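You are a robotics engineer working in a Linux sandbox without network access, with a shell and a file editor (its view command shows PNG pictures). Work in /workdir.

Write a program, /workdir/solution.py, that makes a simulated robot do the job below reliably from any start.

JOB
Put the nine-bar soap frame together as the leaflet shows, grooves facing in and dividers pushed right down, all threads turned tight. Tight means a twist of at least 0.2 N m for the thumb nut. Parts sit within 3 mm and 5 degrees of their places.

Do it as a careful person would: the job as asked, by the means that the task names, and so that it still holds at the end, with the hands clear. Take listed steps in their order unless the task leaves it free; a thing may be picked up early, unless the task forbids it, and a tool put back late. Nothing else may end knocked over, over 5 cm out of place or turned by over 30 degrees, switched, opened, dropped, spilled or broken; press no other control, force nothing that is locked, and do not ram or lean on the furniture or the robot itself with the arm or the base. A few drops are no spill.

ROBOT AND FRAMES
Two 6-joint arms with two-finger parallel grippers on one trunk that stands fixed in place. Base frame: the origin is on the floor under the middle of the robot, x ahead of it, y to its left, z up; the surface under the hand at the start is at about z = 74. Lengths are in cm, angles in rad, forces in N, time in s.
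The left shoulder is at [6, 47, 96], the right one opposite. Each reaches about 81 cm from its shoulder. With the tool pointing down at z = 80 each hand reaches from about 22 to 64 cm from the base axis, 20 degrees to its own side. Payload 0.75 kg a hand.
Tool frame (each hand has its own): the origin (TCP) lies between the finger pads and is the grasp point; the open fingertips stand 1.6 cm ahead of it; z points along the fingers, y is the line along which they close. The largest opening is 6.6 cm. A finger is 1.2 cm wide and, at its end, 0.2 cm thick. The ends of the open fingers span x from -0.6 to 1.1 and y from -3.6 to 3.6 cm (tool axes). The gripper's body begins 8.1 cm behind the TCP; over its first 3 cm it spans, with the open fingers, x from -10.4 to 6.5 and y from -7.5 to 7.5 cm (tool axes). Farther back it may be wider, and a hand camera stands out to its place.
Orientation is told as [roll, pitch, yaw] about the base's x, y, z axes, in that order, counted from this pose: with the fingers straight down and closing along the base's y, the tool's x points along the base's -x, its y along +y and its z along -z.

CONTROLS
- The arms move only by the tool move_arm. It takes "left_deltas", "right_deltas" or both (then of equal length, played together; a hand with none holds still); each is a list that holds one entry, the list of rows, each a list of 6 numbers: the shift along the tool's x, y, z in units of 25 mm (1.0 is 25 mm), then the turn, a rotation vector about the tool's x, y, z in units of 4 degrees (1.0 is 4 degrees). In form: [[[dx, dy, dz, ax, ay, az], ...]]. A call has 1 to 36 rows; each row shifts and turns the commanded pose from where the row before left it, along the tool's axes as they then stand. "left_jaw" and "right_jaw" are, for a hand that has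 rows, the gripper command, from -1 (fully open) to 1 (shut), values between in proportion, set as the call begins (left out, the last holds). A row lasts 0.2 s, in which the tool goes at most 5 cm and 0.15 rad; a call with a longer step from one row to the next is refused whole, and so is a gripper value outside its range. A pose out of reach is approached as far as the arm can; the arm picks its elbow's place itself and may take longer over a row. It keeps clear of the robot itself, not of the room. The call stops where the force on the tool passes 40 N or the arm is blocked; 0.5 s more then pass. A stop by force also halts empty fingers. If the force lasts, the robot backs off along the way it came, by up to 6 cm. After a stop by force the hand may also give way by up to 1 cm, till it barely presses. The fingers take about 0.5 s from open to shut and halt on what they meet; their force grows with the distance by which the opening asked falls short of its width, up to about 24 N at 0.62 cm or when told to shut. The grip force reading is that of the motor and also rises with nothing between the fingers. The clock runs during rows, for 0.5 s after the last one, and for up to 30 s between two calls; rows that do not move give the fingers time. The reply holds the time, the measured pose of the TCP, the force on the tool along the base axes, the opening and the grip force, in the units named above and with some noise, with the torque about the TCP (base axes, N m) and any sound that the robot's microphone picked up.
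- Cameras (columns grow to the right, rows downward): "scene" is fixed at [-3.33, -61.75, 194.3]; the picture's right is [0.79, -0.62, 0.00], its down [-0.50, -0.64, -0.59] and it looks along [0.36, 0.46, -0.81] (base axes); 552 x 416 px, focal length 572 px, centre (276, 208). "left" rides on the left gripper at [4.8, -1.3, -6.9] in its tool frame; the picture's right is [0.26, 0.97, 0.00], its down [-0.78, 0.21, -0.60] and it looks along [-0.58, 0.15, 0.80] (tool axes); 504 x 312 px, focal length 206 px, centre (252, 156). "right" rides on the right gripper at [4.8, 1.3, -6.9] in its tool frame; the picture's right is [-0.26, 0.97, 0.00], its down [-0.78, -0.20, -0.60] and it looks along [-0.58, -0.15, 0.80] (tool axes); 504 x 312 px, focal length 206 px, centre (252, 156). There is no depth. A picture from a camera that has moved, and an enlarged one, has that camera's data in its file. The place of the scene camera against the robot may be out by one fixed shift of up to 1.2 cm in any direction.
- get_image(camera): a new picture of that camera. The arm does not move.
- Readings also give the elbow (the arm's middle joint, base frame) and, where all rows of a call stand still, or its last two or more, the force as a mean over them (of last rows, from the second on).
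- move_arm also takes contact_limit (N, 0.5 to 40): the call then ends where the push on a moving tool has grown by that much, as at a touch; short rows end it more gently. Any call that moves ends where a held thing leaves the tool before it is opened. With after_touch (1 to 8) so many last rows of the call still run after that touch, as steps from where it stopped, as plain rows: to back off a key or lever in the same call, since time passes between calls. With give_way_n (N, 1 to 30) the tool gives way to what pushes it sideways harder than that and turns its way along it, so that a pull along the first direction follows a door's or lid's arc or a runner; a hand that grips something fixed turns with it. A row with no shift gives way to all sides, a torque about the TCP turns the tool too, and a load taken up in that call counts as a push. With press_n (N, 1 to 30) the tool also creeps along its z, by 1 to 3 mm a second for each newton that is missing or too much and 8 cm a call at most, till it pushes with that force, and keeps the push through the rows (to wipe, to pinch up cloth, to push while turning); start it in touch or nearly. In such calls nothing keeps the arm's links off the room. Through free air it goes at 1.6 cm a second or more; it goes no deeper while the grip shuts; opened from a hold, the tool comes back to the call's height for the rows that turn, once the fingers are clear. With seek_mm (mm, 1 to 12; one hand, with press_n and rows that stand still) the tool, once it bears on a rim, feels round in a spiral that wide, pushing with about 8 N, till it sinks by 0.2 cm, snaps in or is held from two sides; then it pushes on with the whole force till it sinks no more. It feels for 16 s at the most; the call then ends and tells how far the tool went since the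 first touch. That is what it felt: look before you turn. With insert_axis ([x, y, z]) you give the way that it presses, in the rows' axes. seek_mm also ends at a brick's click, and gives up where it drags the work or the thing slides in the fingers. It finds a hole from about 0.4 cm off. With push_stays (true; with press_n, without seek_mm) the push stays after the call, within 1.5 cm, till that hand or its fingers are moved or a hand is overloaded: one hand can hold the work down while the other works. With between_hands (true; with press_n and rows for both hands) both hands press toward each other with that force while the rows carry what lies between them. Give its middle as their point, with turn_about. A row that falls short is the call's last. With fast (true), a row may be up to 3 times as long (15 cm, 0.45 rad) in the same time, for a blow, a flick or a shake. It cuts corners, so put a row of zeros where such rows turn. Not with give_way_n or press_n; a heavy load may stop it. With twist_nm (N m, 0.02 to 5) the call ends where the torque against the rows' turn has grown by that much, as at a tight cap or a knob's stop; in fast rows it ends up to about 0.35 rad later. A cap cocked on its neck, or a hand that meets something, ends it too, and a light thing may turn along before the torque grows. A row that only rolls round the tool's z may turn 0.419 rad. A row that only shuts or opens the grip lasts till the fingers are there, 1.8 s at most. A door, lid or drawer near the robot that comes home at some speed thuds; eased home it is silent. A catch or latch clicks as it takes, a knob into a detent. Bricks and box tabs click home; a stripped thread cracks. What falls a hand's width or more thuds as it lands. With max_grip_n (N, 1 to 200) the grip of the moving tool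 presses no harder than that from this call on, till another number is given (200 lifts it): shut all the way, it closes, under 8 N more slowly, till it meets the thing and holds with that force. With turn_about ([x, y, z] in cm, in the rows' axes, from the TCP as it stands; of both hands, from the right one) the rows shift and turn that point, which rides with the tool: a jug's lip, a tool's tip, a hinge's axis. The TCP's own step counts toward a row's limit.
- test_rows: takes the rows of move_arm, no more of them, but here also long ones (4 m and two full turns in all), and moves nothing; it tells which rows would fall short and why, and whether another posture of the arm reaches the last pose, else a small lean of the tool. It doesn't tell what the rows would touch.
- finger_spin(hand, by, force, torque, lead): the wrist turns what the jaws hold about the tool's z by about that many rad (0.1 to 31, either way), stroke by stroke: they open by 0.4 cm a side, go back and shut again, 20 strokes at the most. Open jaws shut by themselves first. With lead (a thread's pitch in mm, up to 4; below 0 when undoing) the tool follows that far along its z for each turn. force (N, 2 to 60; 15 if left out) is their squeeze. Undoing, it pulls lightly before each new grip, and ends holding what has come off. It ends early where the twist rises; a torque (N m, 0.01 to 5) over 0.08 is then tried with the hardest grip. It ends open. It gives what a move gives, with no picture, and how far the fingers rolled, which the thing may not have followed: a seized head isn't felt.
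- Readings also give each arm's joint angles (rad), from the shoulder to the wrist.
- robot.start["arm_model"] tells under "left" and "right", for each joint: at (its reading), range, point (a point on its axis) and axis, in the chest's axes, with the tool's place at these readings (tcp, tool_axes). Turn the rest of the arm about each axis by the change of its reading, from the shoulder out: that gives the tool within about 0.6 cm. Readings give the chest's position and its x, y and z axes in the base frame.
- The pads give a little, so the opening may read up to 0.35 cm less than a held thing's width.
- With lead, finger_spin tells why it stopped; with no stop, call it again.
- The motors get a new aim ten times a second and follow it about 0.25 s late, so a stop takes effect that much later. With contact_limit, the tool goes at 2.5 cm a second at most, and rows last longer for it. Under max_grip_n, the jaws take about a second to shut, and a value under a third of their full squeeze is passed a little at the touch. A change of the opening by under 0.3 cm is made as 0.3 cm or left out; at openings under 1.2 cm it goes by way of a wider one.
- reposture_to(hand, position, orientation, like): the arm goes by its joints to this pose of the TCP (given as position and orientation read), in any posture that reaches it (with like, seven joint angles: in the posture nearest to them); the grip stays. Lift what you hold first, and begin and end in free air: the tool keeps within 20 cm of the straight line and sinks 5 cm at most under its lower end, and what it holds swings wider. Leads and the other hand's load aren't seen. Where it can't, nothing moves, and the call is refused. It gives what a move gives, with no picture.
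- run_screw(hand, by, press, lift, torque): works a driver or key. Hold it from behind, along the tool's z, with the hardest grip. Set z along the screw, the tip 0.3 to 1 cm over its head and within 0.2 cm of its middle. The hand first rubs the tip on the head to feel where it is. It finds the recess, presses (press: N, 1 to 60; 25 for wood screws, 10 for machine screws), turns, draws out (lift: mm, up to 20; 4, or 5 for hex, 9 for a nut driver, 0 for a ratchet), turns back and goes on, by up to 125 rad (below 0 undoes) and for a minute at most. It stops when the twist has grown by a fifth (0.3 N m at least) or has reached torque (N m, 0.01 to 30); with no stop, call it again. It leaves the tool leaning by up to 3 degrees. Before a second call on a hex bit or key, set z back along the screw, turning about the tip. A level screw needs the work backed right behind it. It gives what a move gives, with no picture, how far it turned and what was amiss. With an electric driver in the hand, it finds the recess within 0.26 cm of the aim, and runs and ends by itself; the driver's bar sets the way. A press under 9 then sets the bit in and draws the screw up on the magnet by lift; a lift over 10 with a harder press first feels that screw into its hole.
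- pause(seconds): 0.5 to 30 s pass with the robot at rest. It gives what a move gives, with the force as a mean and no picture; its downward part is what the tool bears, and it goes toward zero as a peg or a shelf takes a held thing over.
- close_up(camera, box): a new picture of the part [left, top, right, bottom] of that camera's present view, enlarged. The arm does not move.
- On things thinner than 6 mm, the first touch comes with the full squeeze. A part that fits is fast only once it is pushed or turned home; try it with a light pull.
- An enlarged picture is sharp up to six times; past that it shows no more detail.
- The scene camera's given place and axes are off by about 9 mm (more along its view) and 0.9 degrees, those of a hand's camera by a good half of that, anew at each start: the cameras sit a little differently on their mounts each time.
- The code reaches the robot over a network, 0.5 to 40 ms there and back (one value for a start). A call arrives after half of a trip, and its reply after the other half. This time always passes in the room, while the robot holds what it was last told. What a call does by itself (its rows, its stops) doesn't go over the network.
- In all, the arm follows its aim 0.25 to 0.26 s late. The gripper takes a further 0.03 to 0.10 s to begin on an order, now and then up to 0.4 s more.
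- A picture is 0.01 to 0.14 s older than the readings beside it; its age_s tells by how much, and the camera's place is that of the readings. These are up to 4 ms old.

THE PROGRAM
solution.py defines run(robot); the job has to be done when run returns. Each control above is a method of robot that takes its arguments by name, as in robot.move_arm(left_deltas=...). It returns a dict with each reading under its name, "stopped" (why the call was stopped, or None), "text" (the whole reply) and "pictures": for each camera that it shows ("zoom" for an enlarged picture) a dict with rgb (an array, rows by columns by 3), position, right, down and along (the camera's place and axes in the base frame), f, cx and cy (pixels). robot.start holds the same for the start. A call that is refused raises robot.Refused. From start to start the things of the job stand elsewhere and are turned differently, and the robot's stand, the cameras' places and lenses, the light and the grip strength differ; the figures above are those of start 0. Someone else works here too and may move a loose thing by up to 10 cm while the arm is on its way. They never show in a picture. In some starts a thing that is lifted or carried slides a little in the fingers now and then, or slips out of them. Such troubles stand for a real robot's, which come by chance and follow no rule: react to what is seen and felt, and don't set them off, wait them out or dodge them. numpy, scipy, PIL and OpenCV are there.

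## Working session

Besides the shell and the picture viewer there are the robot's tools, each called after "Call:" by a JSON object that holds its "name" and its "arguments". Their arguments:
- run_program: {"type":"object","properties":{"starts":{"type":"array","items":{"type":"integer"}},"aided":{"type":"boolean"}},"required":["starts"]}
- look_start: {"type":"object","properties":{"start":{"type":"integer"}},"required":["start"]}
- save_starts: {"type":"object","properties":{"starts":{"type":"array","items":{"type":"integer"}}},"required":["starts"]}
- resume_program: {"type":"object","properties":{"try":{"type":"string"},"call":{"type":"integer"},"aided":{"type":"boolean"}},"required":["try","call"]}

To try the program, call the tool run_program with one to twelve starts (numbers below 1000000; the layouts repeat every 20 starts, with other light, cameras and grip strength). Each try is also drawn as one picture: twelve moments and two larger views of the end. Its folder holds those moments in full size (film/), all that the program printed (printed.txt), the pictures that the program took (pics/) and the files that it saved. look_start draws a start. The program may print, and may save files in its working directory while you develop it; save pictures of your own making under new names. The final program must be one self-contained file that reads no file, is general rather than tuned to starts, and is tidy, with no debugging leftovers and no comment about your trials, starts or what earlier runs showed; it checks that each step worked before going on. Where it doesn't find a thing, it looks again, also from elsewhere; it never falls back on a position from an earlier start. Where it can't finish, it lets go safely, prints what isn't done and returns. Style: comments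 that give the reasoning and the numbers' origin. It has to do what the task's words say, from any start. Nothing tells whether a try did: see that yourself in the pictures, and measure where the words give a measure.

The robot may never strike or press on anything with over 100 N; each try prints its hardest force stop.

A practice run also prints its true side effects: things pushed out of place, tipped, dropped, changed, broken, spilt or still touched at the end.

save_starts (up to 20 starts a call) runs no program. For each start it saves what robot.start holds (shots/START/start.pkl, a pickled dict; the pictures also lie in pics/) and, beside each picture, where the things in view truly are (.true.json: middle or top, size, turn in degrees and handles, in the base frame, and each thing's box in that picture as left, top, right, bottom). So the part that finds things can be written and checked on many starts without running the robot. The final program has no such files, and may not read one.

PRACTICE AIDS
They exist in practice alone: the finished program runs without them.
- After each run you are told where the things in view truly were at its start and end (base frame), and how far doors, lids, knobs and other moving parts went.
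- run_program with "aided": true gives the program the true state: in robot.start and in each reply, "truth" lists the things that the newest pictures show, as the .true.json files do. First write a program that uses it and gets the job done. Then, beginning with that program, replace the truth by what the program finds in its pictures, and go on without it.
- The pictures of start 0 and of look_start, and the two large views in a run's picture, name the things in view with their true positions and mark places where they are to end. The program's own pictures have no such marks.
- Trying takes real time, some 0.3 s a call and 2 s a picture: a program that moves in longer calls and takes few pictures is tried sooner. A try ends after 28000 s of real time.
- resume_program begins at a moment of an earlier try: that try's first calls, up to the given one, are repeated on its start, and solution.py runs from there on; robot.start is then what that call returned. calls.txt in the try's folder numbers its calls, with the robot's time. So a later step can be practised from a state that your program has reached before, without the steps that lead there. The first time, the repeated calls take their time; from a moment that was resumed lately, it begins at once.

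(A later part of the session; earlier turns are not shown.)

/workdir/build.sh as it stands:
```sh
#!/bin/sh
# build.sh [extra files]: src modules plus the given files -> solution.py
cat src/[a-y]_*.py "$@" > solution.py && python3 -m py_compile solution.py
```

```bash
cd /workdir && ./build.sh devhook.py && cat src/i_job.py
```

```text
# ---------------------------------------------------------------------------------------------
# The job
# ---------------------------------------------------------------------------------------------

ORDER = ('side', 'end', 'long divider', 'cross divider', 'bar', 'nut')
OVERHANGS = (1.0, 2.5, 4.0)     # how far the base may stand over the table's edge; its middle stays 6 cm inside
NEAREST_WALL = 24.5
# Survey of each side: aimed at (x, y) on the table from this azimuth, dip and distance.
SURVEY = ((42, 42, 0.0, 70, 36), (46, 25, -0.5, 62, 36), (42, 0, -0.9, 55, 38), (40, 30, -2.2, 70, 34))
MOST_TRIES = 18      # clearing the base's way takes up to 8 steps; a step that fails counts twice
RELAY_COST = 4.0    # setting a part down and taking it anew counts as much as a lean of 30 degrees
EASY_REACH = 57.0   # level distance from a shoulder at which the hand can still point straight down
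MOST_TURN = 26 * DEG    # the base is left facing about the way it did
PITCH = 0.1         # the studs' thread, from how far a nut sinks in a turn
MOST_TURNING = 55.0     # a nut that is dropped on runs down in about 40 rad
TIGHT = 0.2         # N m, as asked for
WRIST_FRICTION = 0.04   # N m, what the last joint reads while it spins a free nut


class Job(Hands):
    def __init__(self, robot):
        super().__init__(robot)
        self.seated = {kind: [None] * len(SEATS[kind]) for kind in ORDER}
        self.tight, self.twists, self.surveys, self.first_yaw = [], {}, 0, None

    def loose(self, *kinds):
        return [part for part in self.all_of(*kinds) if part not in self.seated[part.kind]]

    def view_from(self, arm, target, azimuth, dip, distance):
        T = self.vantage(arm, target, distance, [sight(azimuth + off, dip * DEG) for off in (0, 0.3, -0.3, 0.6, -0.6)])
        if T is None:
            return []
        self.travel(arm, T, {arm: WIDEST})
        return [self.picture(arm.camera)]

    def survey(self):
        """Looks the table over for whatever is missing, each time from other sides."""
        turned, self.surveys = 0.7 * self.surveys, self.surveys + 1
        views = [self.picture(arm.camera) for arm in self.arms]
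        for k, (x, y, azimuth, dip, distance) in enumerate(SURVEY):
            for arm in self.arms:
                views += self.view_from(arm, np.array([x, arm.side * y, TABLE_Z]), arm.side * (azimuth - turned), dip, distance)
            if k in (0, len(SURVEY) - 1):
                views.insert(0, self.picture(self.scene_camera))
        self.take_stock(views)
        self.note('found', self.missing())
        if self.missing(*FIXTURES):
            raise Trouble(f'the {self.missing(*FIXTURES)[0]} is nowhere to be seen')
        if self.front is None:
            self.find_front(views)
            self.first_yaw, self.backdrop = yaw_of(self.base.T), [Body('floor', flat(self.front, 0, TABLE_Z))]
            # The leaflet stands behind the racks. Nothing has to be done there, so the arms simply keep out.
            racks = self.all_of('long rack', 'short rack')
            self.keep_off[0].put(flat(self.front, 0, TABLE_Z))
            self.keep_off += [Body('leaflet', flat(self.front + 41.0, np.mean([rack.at[1] for rack in racks]), TABLE_Z))]

    def review(self, views, near):
        """Checks the things round a spot against new pictures, and finds those anew that are no longer as they were."""
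        def misfits(bodies, least):
            hits, count = self.tally(views, bodies)
            return count.sum() > least and hits.sum() < 0.5 * count.sum()

        self.take_in(views, self.things)
        for fixture in self.all_of(*FIXTURES):
            if norm(fixture.at - near) < 30 and misfits(self.with_load(fixture), 150):
                self.refind(views, fixture)
        for part in self.loose(*ORDER):
            if not self.holder(part) and gap([part], [Body('nut', pose(near))], enough=15.0) < 15 and misfits([part], 40):
                self.note('gone', part)
                self.drop(part)
        self.take_stock(views)

    def relocate(self, lost):
        """Looks for a thing that isn't where it was, from close by and from several sides."""
        near, views = lost.middle * (1, 1, 0) + (TABLE_Z + 1) * Z, []
        if lost.kind in ORDER:
            self.seated[lost.kind] = [None if part is lost else part for part in self.seated[lost.kind]]
            self.drop(lost)
        arms = sorted(self.arms, key=lambda arm: (arm.held is not None, norm(arm.mount.at - near)))
        for arm, offs, distance in ((arms[0], (0.0, 1.2, -1.2), 29), (arms[1], (0.0,), 38), (arms[0], (2.4, -2.4), 33)):
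            straight = np.arctan2(*(near - arm.mount.at)[1::-1])
            for off in offs if not arm.held else ():
                views += self.view_from(arm, near, straight + off, 65 if arm is arms[0] else 45, distance)
            self.park(arm)
            views += filter(None, [self.picture(self.scene_camera, near + 22 * np.array([X, Y, -X, -Y]))])
            self.review(views, near)
            self.note('relocated', lost, self.missing())
            if not self.missing(lost.kind):
                return

    def way_of_base(self, T):
        """Stand-ins for the base along its straight way to a pose."""
        start = self.base.T
        turning = wrap(yaw_of(T) - yaw_of(start))
        return [Body('base', flat(*(start[:3, 3] + share * (T[:3, 3] - start[:3, 3])), yaw_of(start) + share * turning))
                for share in np.linspace(0, 1, int(norm(T[:3, 3] - start[:3, 3]) / 1.5) + 2)[1:]]

    def remoteness(self, T):
        """How awkward it would be to reach all seats with the base at a pose, on the scale of a grip's cost.

        Beyond EASY_REACH the hand has to lean, and can only do so along the part that it holds.
        A divider can't be set down on the way, so it falls to the arm on its rack's side.
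        """
        total = 0.0
        for kind, seats in SEATS.items():
            racks = [rack for rack in self.all_of(*SLOTS) if kind == SLOTS[rack.kind][0][0]]
            arms = [min(self.arms, key=lambda arm: norm(arm.mount.at - rack.at)) for rack in racks] or self.arms
            for seat in seats:
                along, across = np.abs([apply(inverse(T @ seat), arm.mount.at)[:2] for arm in arms]).T
                if kind == 'nut':
                    along, across = np.hypot(along, across), 0 * across
                short = along - np.sqrt(np.maximum(EASY_REACH ** 2 - across ** 2, 0)) + 3 * np.maximum(across - EASY_REACH, 0)
                total += (max(short.min(), 0) / (4.0 if kind == 'nut' else 5.7)) ** 2
        return total

    def place_for_base(self):
        """The best place at the table's front to which the base can slide, and the loose parts in its way."""
        base, square = self.base, yaw_of(self.base.T) - wrap(yaw_of(self.base.T), np.pi / 2)
        fixed = self.all_of(*SLOTS)
        room = min(gap([base], fixed) - 0.2, 0.9)
        places = []
        for y, off, overhang in itertools.product(base.at[1] + np.arange(-10, 11), np.arange(-25, 26, 5) * DEG, OVERHANGS):
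            T = flat(0, y, TABLE_Z, square + off)
            T = shifted(T, (self.front - overhang - apply(T, base.shape.corners)[:, 0].min()) * X)
            # The open fingers need room between the nearest wall and the robot's own platform.
            T = shifted(T, max(NEAREST_WALL - min((T @ seat)[0, 3] for seat in SEATS['side'] + SEATS['end']), 0) * X)
            if abs(wrap(square + off - self.first_yaw)) < MOST_TURN:
                places.append((self.remoteness(T) + 4 * abs(off) + 0.1 * abs(y) + 1.0 * (overhang - OVERHANGS[0]), T))
        best = self.remoteness(base.T) - 2.0, None, []
        for cost, T in sorted(places, key=cost_of):
            if cost < best[0] and gap([Body('base', T)], fixed) > room and gap(self.way_of_base(T), fixed) > room:
                in_way = [part for part in self.loose(*ORDER) if gap(self.way_of_base(T), [part], enough=1.5) < 1.2]
                cost += sum(0.5 if part.kind == 'nut' else 1.5 for part in in_way)
                best = min(best, (cost, T, in_way), key=cost_of)
        return best[1:]

    def free_spots(self, part, keep_clear):
        """Level places where a part can wait: in its rack, or on the strip of table before the racks."""
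        spots, racks = [], self.all_of('long rack', 'short rack')
        for rack in racks:
            spots += [rack.T @ flat(0, y, RACK_BOARD) @ HALF_TURN for kind, y in SLOTS[rack.kind] if kind == part.kind]
            if part.kind == 'bar' and rack.kind == 'long rack':
                spots += [rack.T @ flat(0, y, 1.6) for y in (-10.2, -6.2)]
            if part.kind == 'nut':
                spots += [rack.T @ flat(x, -9.0, RACK_BOARD) for x in np.arange(-7.0, 8.0, 3.5)]
            if part.kind in ('bar', 'nut'):
                spots += [flat(self.front + 3.5, rack.at[1] + y, TABLE_Z, np.pi / 2) for y in np.arange(-12.0, 13.0, 3.0)
                          if part.kind == 'nut' or abs(y) < 4]
        others = [body for body in self.things if body is not part and body not in racks] + keep_clear
        return [T for T in spots if gap([Body(part.kind, T)], others) > (2.0 if part.kind == 'nut' else 1.5) and (
            part.kind in PLATES or gap([Body(part.kind, shifted(T, 0.15 * Z))], racks) > (0.1 if T[2, 3] > TABLE_Z else 1.0))]

    def stow(self, part, keep_clear):
        """Takes a loose part out of the way."""
        spots = sorted(self.free_spots(part, keep_clear), key=lambda T: norm(T[:3, 3] - part.at))
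        # A nut that the left arm can reach is best left on its side, as most nuts lie on the right.
        plan = self.cheapest([(part, part.T)], [T for T in spots if T[1, 3] > self.base.at[1]][:4], self.arms)
        if plan.cost > 4.0:
            plan = self.cheapest([(part, part.T)], spots[:6], self.arms)
        if plan is NO_PLAN:
            return self.turn_upright([part], spots)
        self.pick(plan)
        self.put_down(plan.arm, plan.goal, None)

    def lay_down(self, arm):
        """The last resort: lowers the held part onto the nearest free piece of table, however it hangs, and lets go."""
        part, spots = arm.held, []
        lowest = pose(-np.r_[part.middle[:2], apply(part.T, part.shape.points)[:, 2].min()])
        for x, y, yaw in itertools.product(np.arange(4, 36, 3), np.arange(-54, 55, 3), np.arange(-90, 91, 45) * DEG):
            T = flat(self.front + x, y, TABLE_Z, yaw) @ lowest
            if apply(T, part.corners)[:, 0].min() > self.front + 2:
                spots.append((norm(apply(T, part.middle) - part.middle) + 5 * strain(arm, T @ arm.hand.T), T @ arm.hand.T))
        for cost, T in sorted(spots, key=cost_of):
            if cost < np.inf and arm.gap_at(arm.joints_for(T), self.obstacles, WIDEST, table=False) > 1.0:
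                self.travel(arm, arm.within_reach(shifted(T, 4.0 * Z)))
                self.line(arm, T, 0.7)
                return self.let_go(arm, None)
        raise Trouble(f'there is no free place to put the {part.kind}')

    def turn_upright(self, parts, goals):
        """Passes a part that no single grip can bring to a goal from one hand to the other."""
        plan = min((self.meeting(part, goals)[0] for part in parts), key=cost_of)
        if plan is NO_PLAN and self.holder(parts[0]):
            self.lay_down(self.holder(parts[0]))
            raise Lost(parts[0])
        if plan is NO_PLAN:
            raise Trouble(f'no hand can bring a {parts[0].kind} from where it lies to where it has to go')
        self.pick(plan)
        self.hand_over(plan, goals)

    def grips_to_pull(self, goal):
        """A grip on a corner post for each hand, good both where the base is and at the goal; None if there is none."""
        base, options = self.base, []
        for arm in self.arms:
            there = self.grips_at(arm, base, goal)
            own = [(grip.cost + cost + there[grip] + 0.1 * ((base.T @ grip.T)[:3, 3] @ (1, -arm.side, 0)), grip)
                   for grip, cost in self.grips_at(arm, base, base.T).items() if grip in there]
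            options.append([(cost, grip) for cost, grip in sorted(own, key=cost_of)[:24]
                            if all(self.room(arm, base, T, grip) > 0.1 for T in (base.T, goal))])
        for pair in sorted(itertools.product(*options), key=lambda pair: pair[0][0] + pair[1][0]):
            if gap(*(grip.bodies(0.0, WIDEST) for _, grip in pair)) > 1.5:
                return {arm: grip for arm, (_, grip) in zip(self.arms, pair)}
        return None

    def pull_base(self, last_goal):
        """Both hands take a corner post each and slide the base to the goal, or as far toward it as one grip allows."""
        base, (left, right) = self.base, self.arms
        for goal in [stage.T for stage in reversed(self.way_of_base(last_goal))]:
            grips = self.grips_to_pull(goal)
            if grips:
                break
        else:
            raise Trouble('the hands cannot both reach the posts of the base')
        for arm, grip in grips.items():
            T, arm.goal = base.T @ grip.backed(6.0), base.T @ grip.T
            if arm is left:
                self.travel(arm, T, {arm: WIDEST})
            else:
                path = self.clear_way(arm, T) or self.park(arm) and self.clear_way(arm, T)
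                if not path:
                    raise Trouble('the right arm has no clear way to the base')
                self.follow({arm: path}, {arm: WIDEST})
            if not self.judge([self.picture(arm.camera)], base) and not self.measure(base):
                raise Lost(base)
        for arm, grip in grips.items():
            self.line(arm, base.T @ grip.backed(3.0), widths={arm: grip.opening + 0.4})
            self.settle(arm, base.T @ grip.backed(3.0), 0.2)
        self.follow({arm: arm.path_to(base.T @ grip.T, 1.0) for arm, grip in grips.items()})
        for arm, grip in grips.items():
            self.settle(arm, base.T @ grip.T)
            self.shut_on(arm, base, grip)
        holds = {arm: inverse(base.T) @ arm.hand.T for arm in self.arms}
        ends = np.array([hold[:3, 3] for hold in holds.values()])
        # The arms give some 2 cm under the pull, so their aims go on beyond the goal by what is still missing.
        aimed, missing = np.r_[base.at[:2], yaw_of(base.T)], np.ones(3)
        for _ in range(5):
            missing = np.r_[(goal[:3, 3] - base.at)[:2], wrap(yaw_of(goal) - yaw_of(base.T))]
            self.note('pull', missing, [arm.width for arm in self.arms])
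            if norm(missing * (1, 1, 15)) < 0.6:
                break
            way = [flat(x, y, TABLE_Z, yaw) for x, y, yaw in aimed + np.outer(eased(int(norm(missing * (1, 1, 15))) + 4), missing)]
            stopped = self.play({arm: [arm.joints_for(T @ holds[arm]) for T in way] for arm in self.arms}, rest=2)
            aimed = aimed + missing
            a, b = left.hand.at - right.hand.at, ends[0] - ends[1]
            T = flat(0, 0, TABLE_Z, np.arctan2(a[1], a[0]) - np.arctan2(b[1], b[0]))
< truncated lines 248-285 >
...                  raise Trouble(f'the {part.kind} has turned in the fingers so that it cannot be put in')
                if np.abs(miss - before)[:, :2].max() < 0.15 and np.abs(miss - (entry + 0.7) * Z).max() < 0.5:
                    break
                self.line(arm, over(entry + 0.7), 1.0)
            # The joints stick and slip by a millimetre, so the part only sinks while the readings have it in line.
            for _ in range(14):
                height, in_line = miss[:, 2].min(), np.abs(miss[:, :2]).max() < 0.09
                if miss[:, 2].max() < entry - 0.45:
                    break
                self.follow({arm: [arm.joints_for(over(height - 0.5 if in_line or height < entry + 0.15 else entry + 0.4))]})
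                miss = self.off_seat(part, seat)
                self.note('servo', miss.ravel())
            self.measure_held(arm, 2.5)
            miss = self.off_seat(part, seat)
            self.note('entered', miss.ravel())
            if miss[:, 2].max() < entry - 0.3 and np.abs(miss[:, :2]).max() < 0.25:
                break
            self.line(arm, shifted(arm.hand.T, (entry + 1.5 - miss[:, 2].min()) * Z), 1.0)
        else:
            raise Trouble(f'the {part.kind} does not go into its guides')
        if part.kind == 'nut':
            self.line(arm, over(0.5), 0.5)
        else:
            self.line(arm, over(-0.4), 0.7)
            # The arm is a spring of 3 to 20 N per cm, by its posture: aiming 1.3 cm deeper is a firm, safe push.
            self.play({arm: [arm.joints_for(over(-depth)) for depth in (0.8, 1.3, 1.3, 1.3, 0.6, 0.0)]})
            self.note('down', self.off_seat(part, seat).ravel())

    def book(self, part):
        """Notes a part as fitted if it sits in a free seat. A nut stands 0.6 cm high till it is turned down."""
        for k, seat in enumerate(SEATS[part.kind]):
            own = min((seat, seat @ HALF_TURN), key=lambda T: np.abs(self.off_seat(part, T)).max())
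            miss = self.off_seat(part, own)
            if (self.seated[part.kind][k] is None and part.T[2, 2] > 0.98 and np.abs(miss[:, :2]).max() < 0.3
                    and np.abs(miss[:, 2]).max() < (1.0 if part.kind == 'nut' else 0.3)):
                self.note('seated', part.kind, miss.ravel(), truth_near(self, part))
                self.seated[part.kind][k] = part
                part.hand_to(self.base)
                if part.kind != 'nut':
                    # Its guides hold it to within a millimetre, which makes it a landmark for the next parts.
                    part.local = seat
                    self.belief.reset(part, doubt((0.06, 0.04, 0.02), (0.7, 0.1, 0.2)))
                return True
        return False

    def fit_next(self, kind):
        """Brings one more part of a kind to a free seat, or at least a step nearer to it."""
        base = self.base
        parts = [part for part in self.loose(kind) if self.holder(part)] or self.loose(kind)
        starts = [(part, part.T) for part in parts]
        free = [k for k, part in enumerate(self.seated[kind]) if part is None]
        goals, relays = [base.T @ SEATS[kind][k] for k in free], [base.T @ T for T in RELAYS.get(kind, ())]
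        relays = [T for T in relays if gap([Body(kind, shifted(T, 0.3 * Z))], self.loose(kind)) > 0.5]
        plan = direct = self.cheapest(starts, goals, self.arms)
        for arm, T in itertools.product(self.arms, relays):
            first = self.cheapest(starts, [T], [arm]) if plan.cost > RELAY_COST + 1.0 else NO_PLAN
            if first.cost + RELAY_COST < plan.cost:
                onward = min((self.cheapest([(Body(kind), first.goal)], goals, [next_arm]) for next_arm in self.arms), key=cost_of)
                plan = min(plan, first._replace(cost=first.cost + RELAY_COST + onward.cost), key=cost_of)
        if plan.cost == np.inf:
            return self.stow(parts[0], []) if self.holder(parts[0]) else self.turn_upright(parts, goals + relays)
        arm, part, seat = plan.arm, plan.part, inverse(base.T) @ plan.goal
        self.note('plan', kind, arm.name, round(plan.cost, 1), plan is direct, show(plan.grip.T))
        self.pick(plan)
        if plan is not direct:
            return self.put_down(arm, base.T @ seat, base)
        self.insert(arm, seat)
        self.let_go(arm, base)
        part.put(base.T @ seat @ pose(0.6 * Z * (kind == 'nut')))
        self.belief.reset(part, doubt((0.1, 0.1, 0.25), (1.5, 1.0, 0.4)))
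        if not self.measure(part, 0.0):
            raise Lost(part)
        if not self.book(part):
            raise Trouble(f'the {kind} does not sit in its place: {self.off_seat(part, seat)}')

    def strokes_for(self, arm, nut):
        """For each lean of the hand, the longest clockwise stroke with a nut on its stud: (cost, arm, grip, angles).

        Upright, the wrist gives nearly a full turn. At a far stud the hand has to lean, which leaves a part of one.
        """
        strokes = []
        for lean in np.outer((0, 8, 16, 23, 30, 36, 42), (DEG, -DEG)).ravel()[1:]:
            grip, runs, last = Grip(0.65 * Z, -Z, Y, lean, 2.6, 0), [[]], np.zeros(6)
            for angle in -np.arange(72) * 10 * DEG:
                U = flat(*nut.at, angle) @ grip.T
                q, fits = arm.joints_for(U), strain(arm, U) < 1.5
                runs += [[]] * bool(not fits or np.abs(q - last).max() > 0.6)
                runs[-1], last = runs[-1] + [angle] * bool(fits), q
            angles = max(runs, key=len)
            if len(angles) > 3:
                strokes.append((-(len(angles) - 1) * (1 - 1.3 * lean ** 2), arm, grip, angles))
        return strokes

    def is_tight(self, nut):
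        """Whether the wrist has felt a nut tight: once by a wide margin, or three times by a smaller one.

        A reading is good to about 0.03 N m. Between 0.25 and 0.6 N m, by the nut's angle, the fingers slip round it.
        """
        twists = np.sort(self.twists.get(nut, []) + [0.0] * 3)
        return twists[-1] > TIGHT + 0.15 or twists[-3] > TIGHT + 0.05

    def tighten(self, nut, seat):
        """Runs a nut down its stud, stroke by stroke, till the wrist feels it tight."""
        base = self.base
        for _, arm, grip, angles in sorted((own for arm in self.arms for own in self.strokes_for(arm, nut)), key=cost_of):
            if all(self.room(arm, nut, flat(*nut.at, angle), grip) > 0.1 for angle in angles[::3]):
                break
        else:
            raise Trouble('no hand can turn the nut on this stud')
        first, last, upright = angles[0], angles[-1], -grip.T[2, 2]
        height, turned, angle = np.clip(self.off_seat(nut, seat)[0, 2], 0, 0.65), 0.0, first
        self.note('tighten', arm.name, show(grip.T), round(first - last, 2), height)

        def at(angle, lift=0.0):
            sunk = min(turned * PITCH / (2 * np.pi), height)
            return flat(*apply(base.T, seat[:3, 3] + (height - sunk + lift) * Z), angle) @ grip.T

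        def arc(start, end, pace, lift=0.0):
            return [arm.joints_for(at(angle, lift)) for angle in np.linspace(start, end, int(abs(end - start) / pace) + 2)[1:]]

        arm.goal = at(first)
        self.travel(arm, arm.within_reach(at(first, 4.0)), {arm: WIDEST})
        self.stand_by(self.other(arm), nut.corners, [at(angle) for angle in np.linspace(first, last, 9)])
        if not self.measure(nut) and nut not in self.twists:
            raise Lost(nut)
        self.line(arm, at(first), 1.0, {arm: grip.opening})
        while not self.is_tight(nut) and turned < MOST_TURNING:
            self.settle(arm, at(angle))
            self.shut_on(arm, nut, grip)
            twists, walked = self.twists.setdefault(nut, []), 0.0
            # Fingers that slip round a snug nut walk off it sideways, and have to take hold anew in time.
            while not self.is_tight(nut) and angle > last + 0.05 and walked < 0.35:
                # Once the nut bears, the twist grows by up to 0.5 N m per rad; so it is read after every short piece.
                bears = max(twists[-6:], default=0.0) > 0.1
                piece = min(0.2 if bears else max((height - 0.18) * 2 * np.pi / PITCH - turned, 0.7), angle - last)
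                aims = arm.aims_along(arc(angle, angle - piece, 0.3 if first - last > 5.0 else 0.15, -0.1))[:-1]
                if self.play({arm: aims}, rest=0, fast=True) or arm.width < 2.0:
                    raise Trouble('the fingers came off the nut')
                angle, turned = angle - piece, turned + piece
                twists.append((-arm.torque @ arm.hand.T[:3, 2] - WRIST_FRICTION * (upright > 0.98)) / upright)
                walked = abs(step_between(at(angle), arm.hand.T)[0]) * (bears or twists[-1] > 0.1)
                if bears or twists[-1] > 0.1: self.note('twist', round(turned, 1), round(twists[-1], 2), arm.width, show(inverse(at(angle)) @ arm.hand.T))
            self.play({arm: [arm.q]}, {arm: grip.opening}, rest=2)
            if not self.is_tight(nut):
                if angle < last + 0.6:
                    self.follow({arm: arc(angle, first, 0.3)}, fast=True)
                    angle = first
                self.belief.loosen(base, NUDGED * (0.5, 0.5, 0, 0, 0, 0.5) * (3 if walked else 1))
                self.belief.loosen(nut, doubt((0.01, 0.01, 0.1), (0.1, 0.1, 15.0)))
                self.fit(list(filter(None, [self.picture(self.other(arm).camera, base.corners)])))
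        self.back_off(arm, grip.opening)
        nut.local = seat @ pose(max(height - turned * PITCH / (2 * np.pi), 0) * Z)
        self.belief.reset(nut, doubt((0.03, 0.03, 0.25), (0.5, 0.5, 15.0)))
        self.belief.loosen(base, NUDGED * (2, 2, 0, 0, 0, 2))
        self.measure(nut, 0.0)
        self.note('tight', round(turned, 1), np.sort(self.twists[nut])[-3:], self.off_seat(nut, seat)[0], truth_near(self, nut))
        if not self.is_tight(nut) or self.off_seat(nut, seat)[0, 2] > 0.3:
            del self.twists[nut][:]
            raise Trouble(f'after {turned:.0f} rad the nut is not tight on its bar')
        self.tight.append(nut)

    def next_step(self):
        """Does the first thing that is still to be done; False when nothing is."""
        for arm in self.arms:
            arm.goal = None
        if self.front is None or self.surveys < 2 and self.missing() and not any(self.seated['side']):
            self.survey()
            return True
        if not any(self.seated['side']) and not any(part.parent is self.base or self.holder(part) for part in self.all_of('side')):
            goal, in_way = self.place_for_base()
            self.note('base goal', goal is not None and show(goal), in_way)
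            in_way = [arm.held for arm in self.arms if arm.held] or in_way
            if in_way:
                self.stow(in_way[0], self.way_of_base(self.base.T if goal is None else goal))
                return True
            if goal is not None:
                self.pull_base(goal)
                return True
        for kind in ORDER:
            if None in self.seated[kind]:
                if self.loose(kind):
                    self.fit_next(kind)
                else:
                    self.survey()
                    if not self.loose(kind):
                        raise Trouble(f'a {kind} is nowhere to be seen')
                return True
        for nut, seat in zip(self.seated['nut'], SEATS['nut']):
            if nut not in self.tight:
                self.tighten(nut, seat)
                return True
        return False

    def draw_clear(self):
        """Lifts the hands out of whatever they were at. Gives the parts that have slipped out of them."""
        self.call('pause', seconds=1.0)
        slipped = []
        for arm in self.arms:
            if self.has_slipped(arm):
                arm.held.hand_to(None)
                slipped, arm.held = slipped + [arm.held], None
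        low = [arm for arm in self.arms if arm.hand.at[2] < TABLE_Z + 13]
        for arm in low:
            arm.aim = arm.q
            if not arm.held:
                self.jaws(arm, min(arm.width + 1.2, WIDEST))
        for arm in low:
            if arm.held:
                self.line(arm, arm.within_reach(shifted(arm.hand.T, 6.0 * Z)), 1.0)
            else:
                self.back_off(arm, arm.width)
        return slipped

    def recover(self, trouble):
        """After a step went wrong: draws the hands clear and looks for whatever went missing."""
        for arm in self.arms:
            arm.failures += [] if arm.goal is None else [arm.goal]
            arm.goal = None
        lost = self.draw_clear() + ([trouble.part] if isinstance(trouble, Lost) else [])
        # The fault may also lie in what has been learnt about the arms and the cameras.
        self.distrust(0.3 if any(part.kind == 'base' for part in lost) else 0.08)
        for part in dict.fromkeys(lost):
            if not self.holder(part) and part in self.things:
                self.relocate(part)
        for part in self.loose(*ORDER):
            if not self.holder(part):
                self.book(part)

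    def progress(self):
        return len(self.tight) + sum(part is not None for parts in self.seated.values() for part in parts)

    def work(self):
        """Works through the steps. Gives the last trouble if MOST_TRIES steps in a row have added nothing to the frame."""
        pending, last, tries, reached = None, None, 0, 0
        while tries < MOST_TRIES:
            try:
                if pending:
                    handled, pending = pending, None
                    self.recover(handled)
                if not self.next_step():
                    return None
                self.checkpoint()
            except Trouble as trouble:
                self.note('TROUBLE', trouble)
                pending, last, tries = trouble, trouble, tries + 1
            tries, reached = (tries + 1 if self.progress() <= reached else 0), max(reached, self.progress())
        return last or Trouble('the parts could not be brought nearer to their places')

    def withdraw(self):
        """Puts down whatever is still in a hand, and draws both arms back."""
        for attempt in range(4):
            with contextlib.suppress(Trouble):
                self.draw_clear()
                for arm in self.arms:
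                    if arm.held and attempt == 0:
                        self.stow(arm.held, [])
                    if arm.held:
                        self.lay_down(arm)
                for arm in self.arms:
                    self.park(arm)
                return

    def undone(self):
        return [f'{parts.count(None)} {kind}(s) not in place' for kind, parts in self.seated.items() if None in parts] + [
            f'{STOCK["nut"] - len(self.tight)} nut(s) not tight'] * (len(self.tight) < STOCK['nut'])


def do_job(job):
    trouble = job.work()
    job.withdraw()
    print(f'Not done: {", ".join(job.undone())}. Last trouble: {trouble}.' if trouble else 'The frame is together and all nuts are tight.')
```

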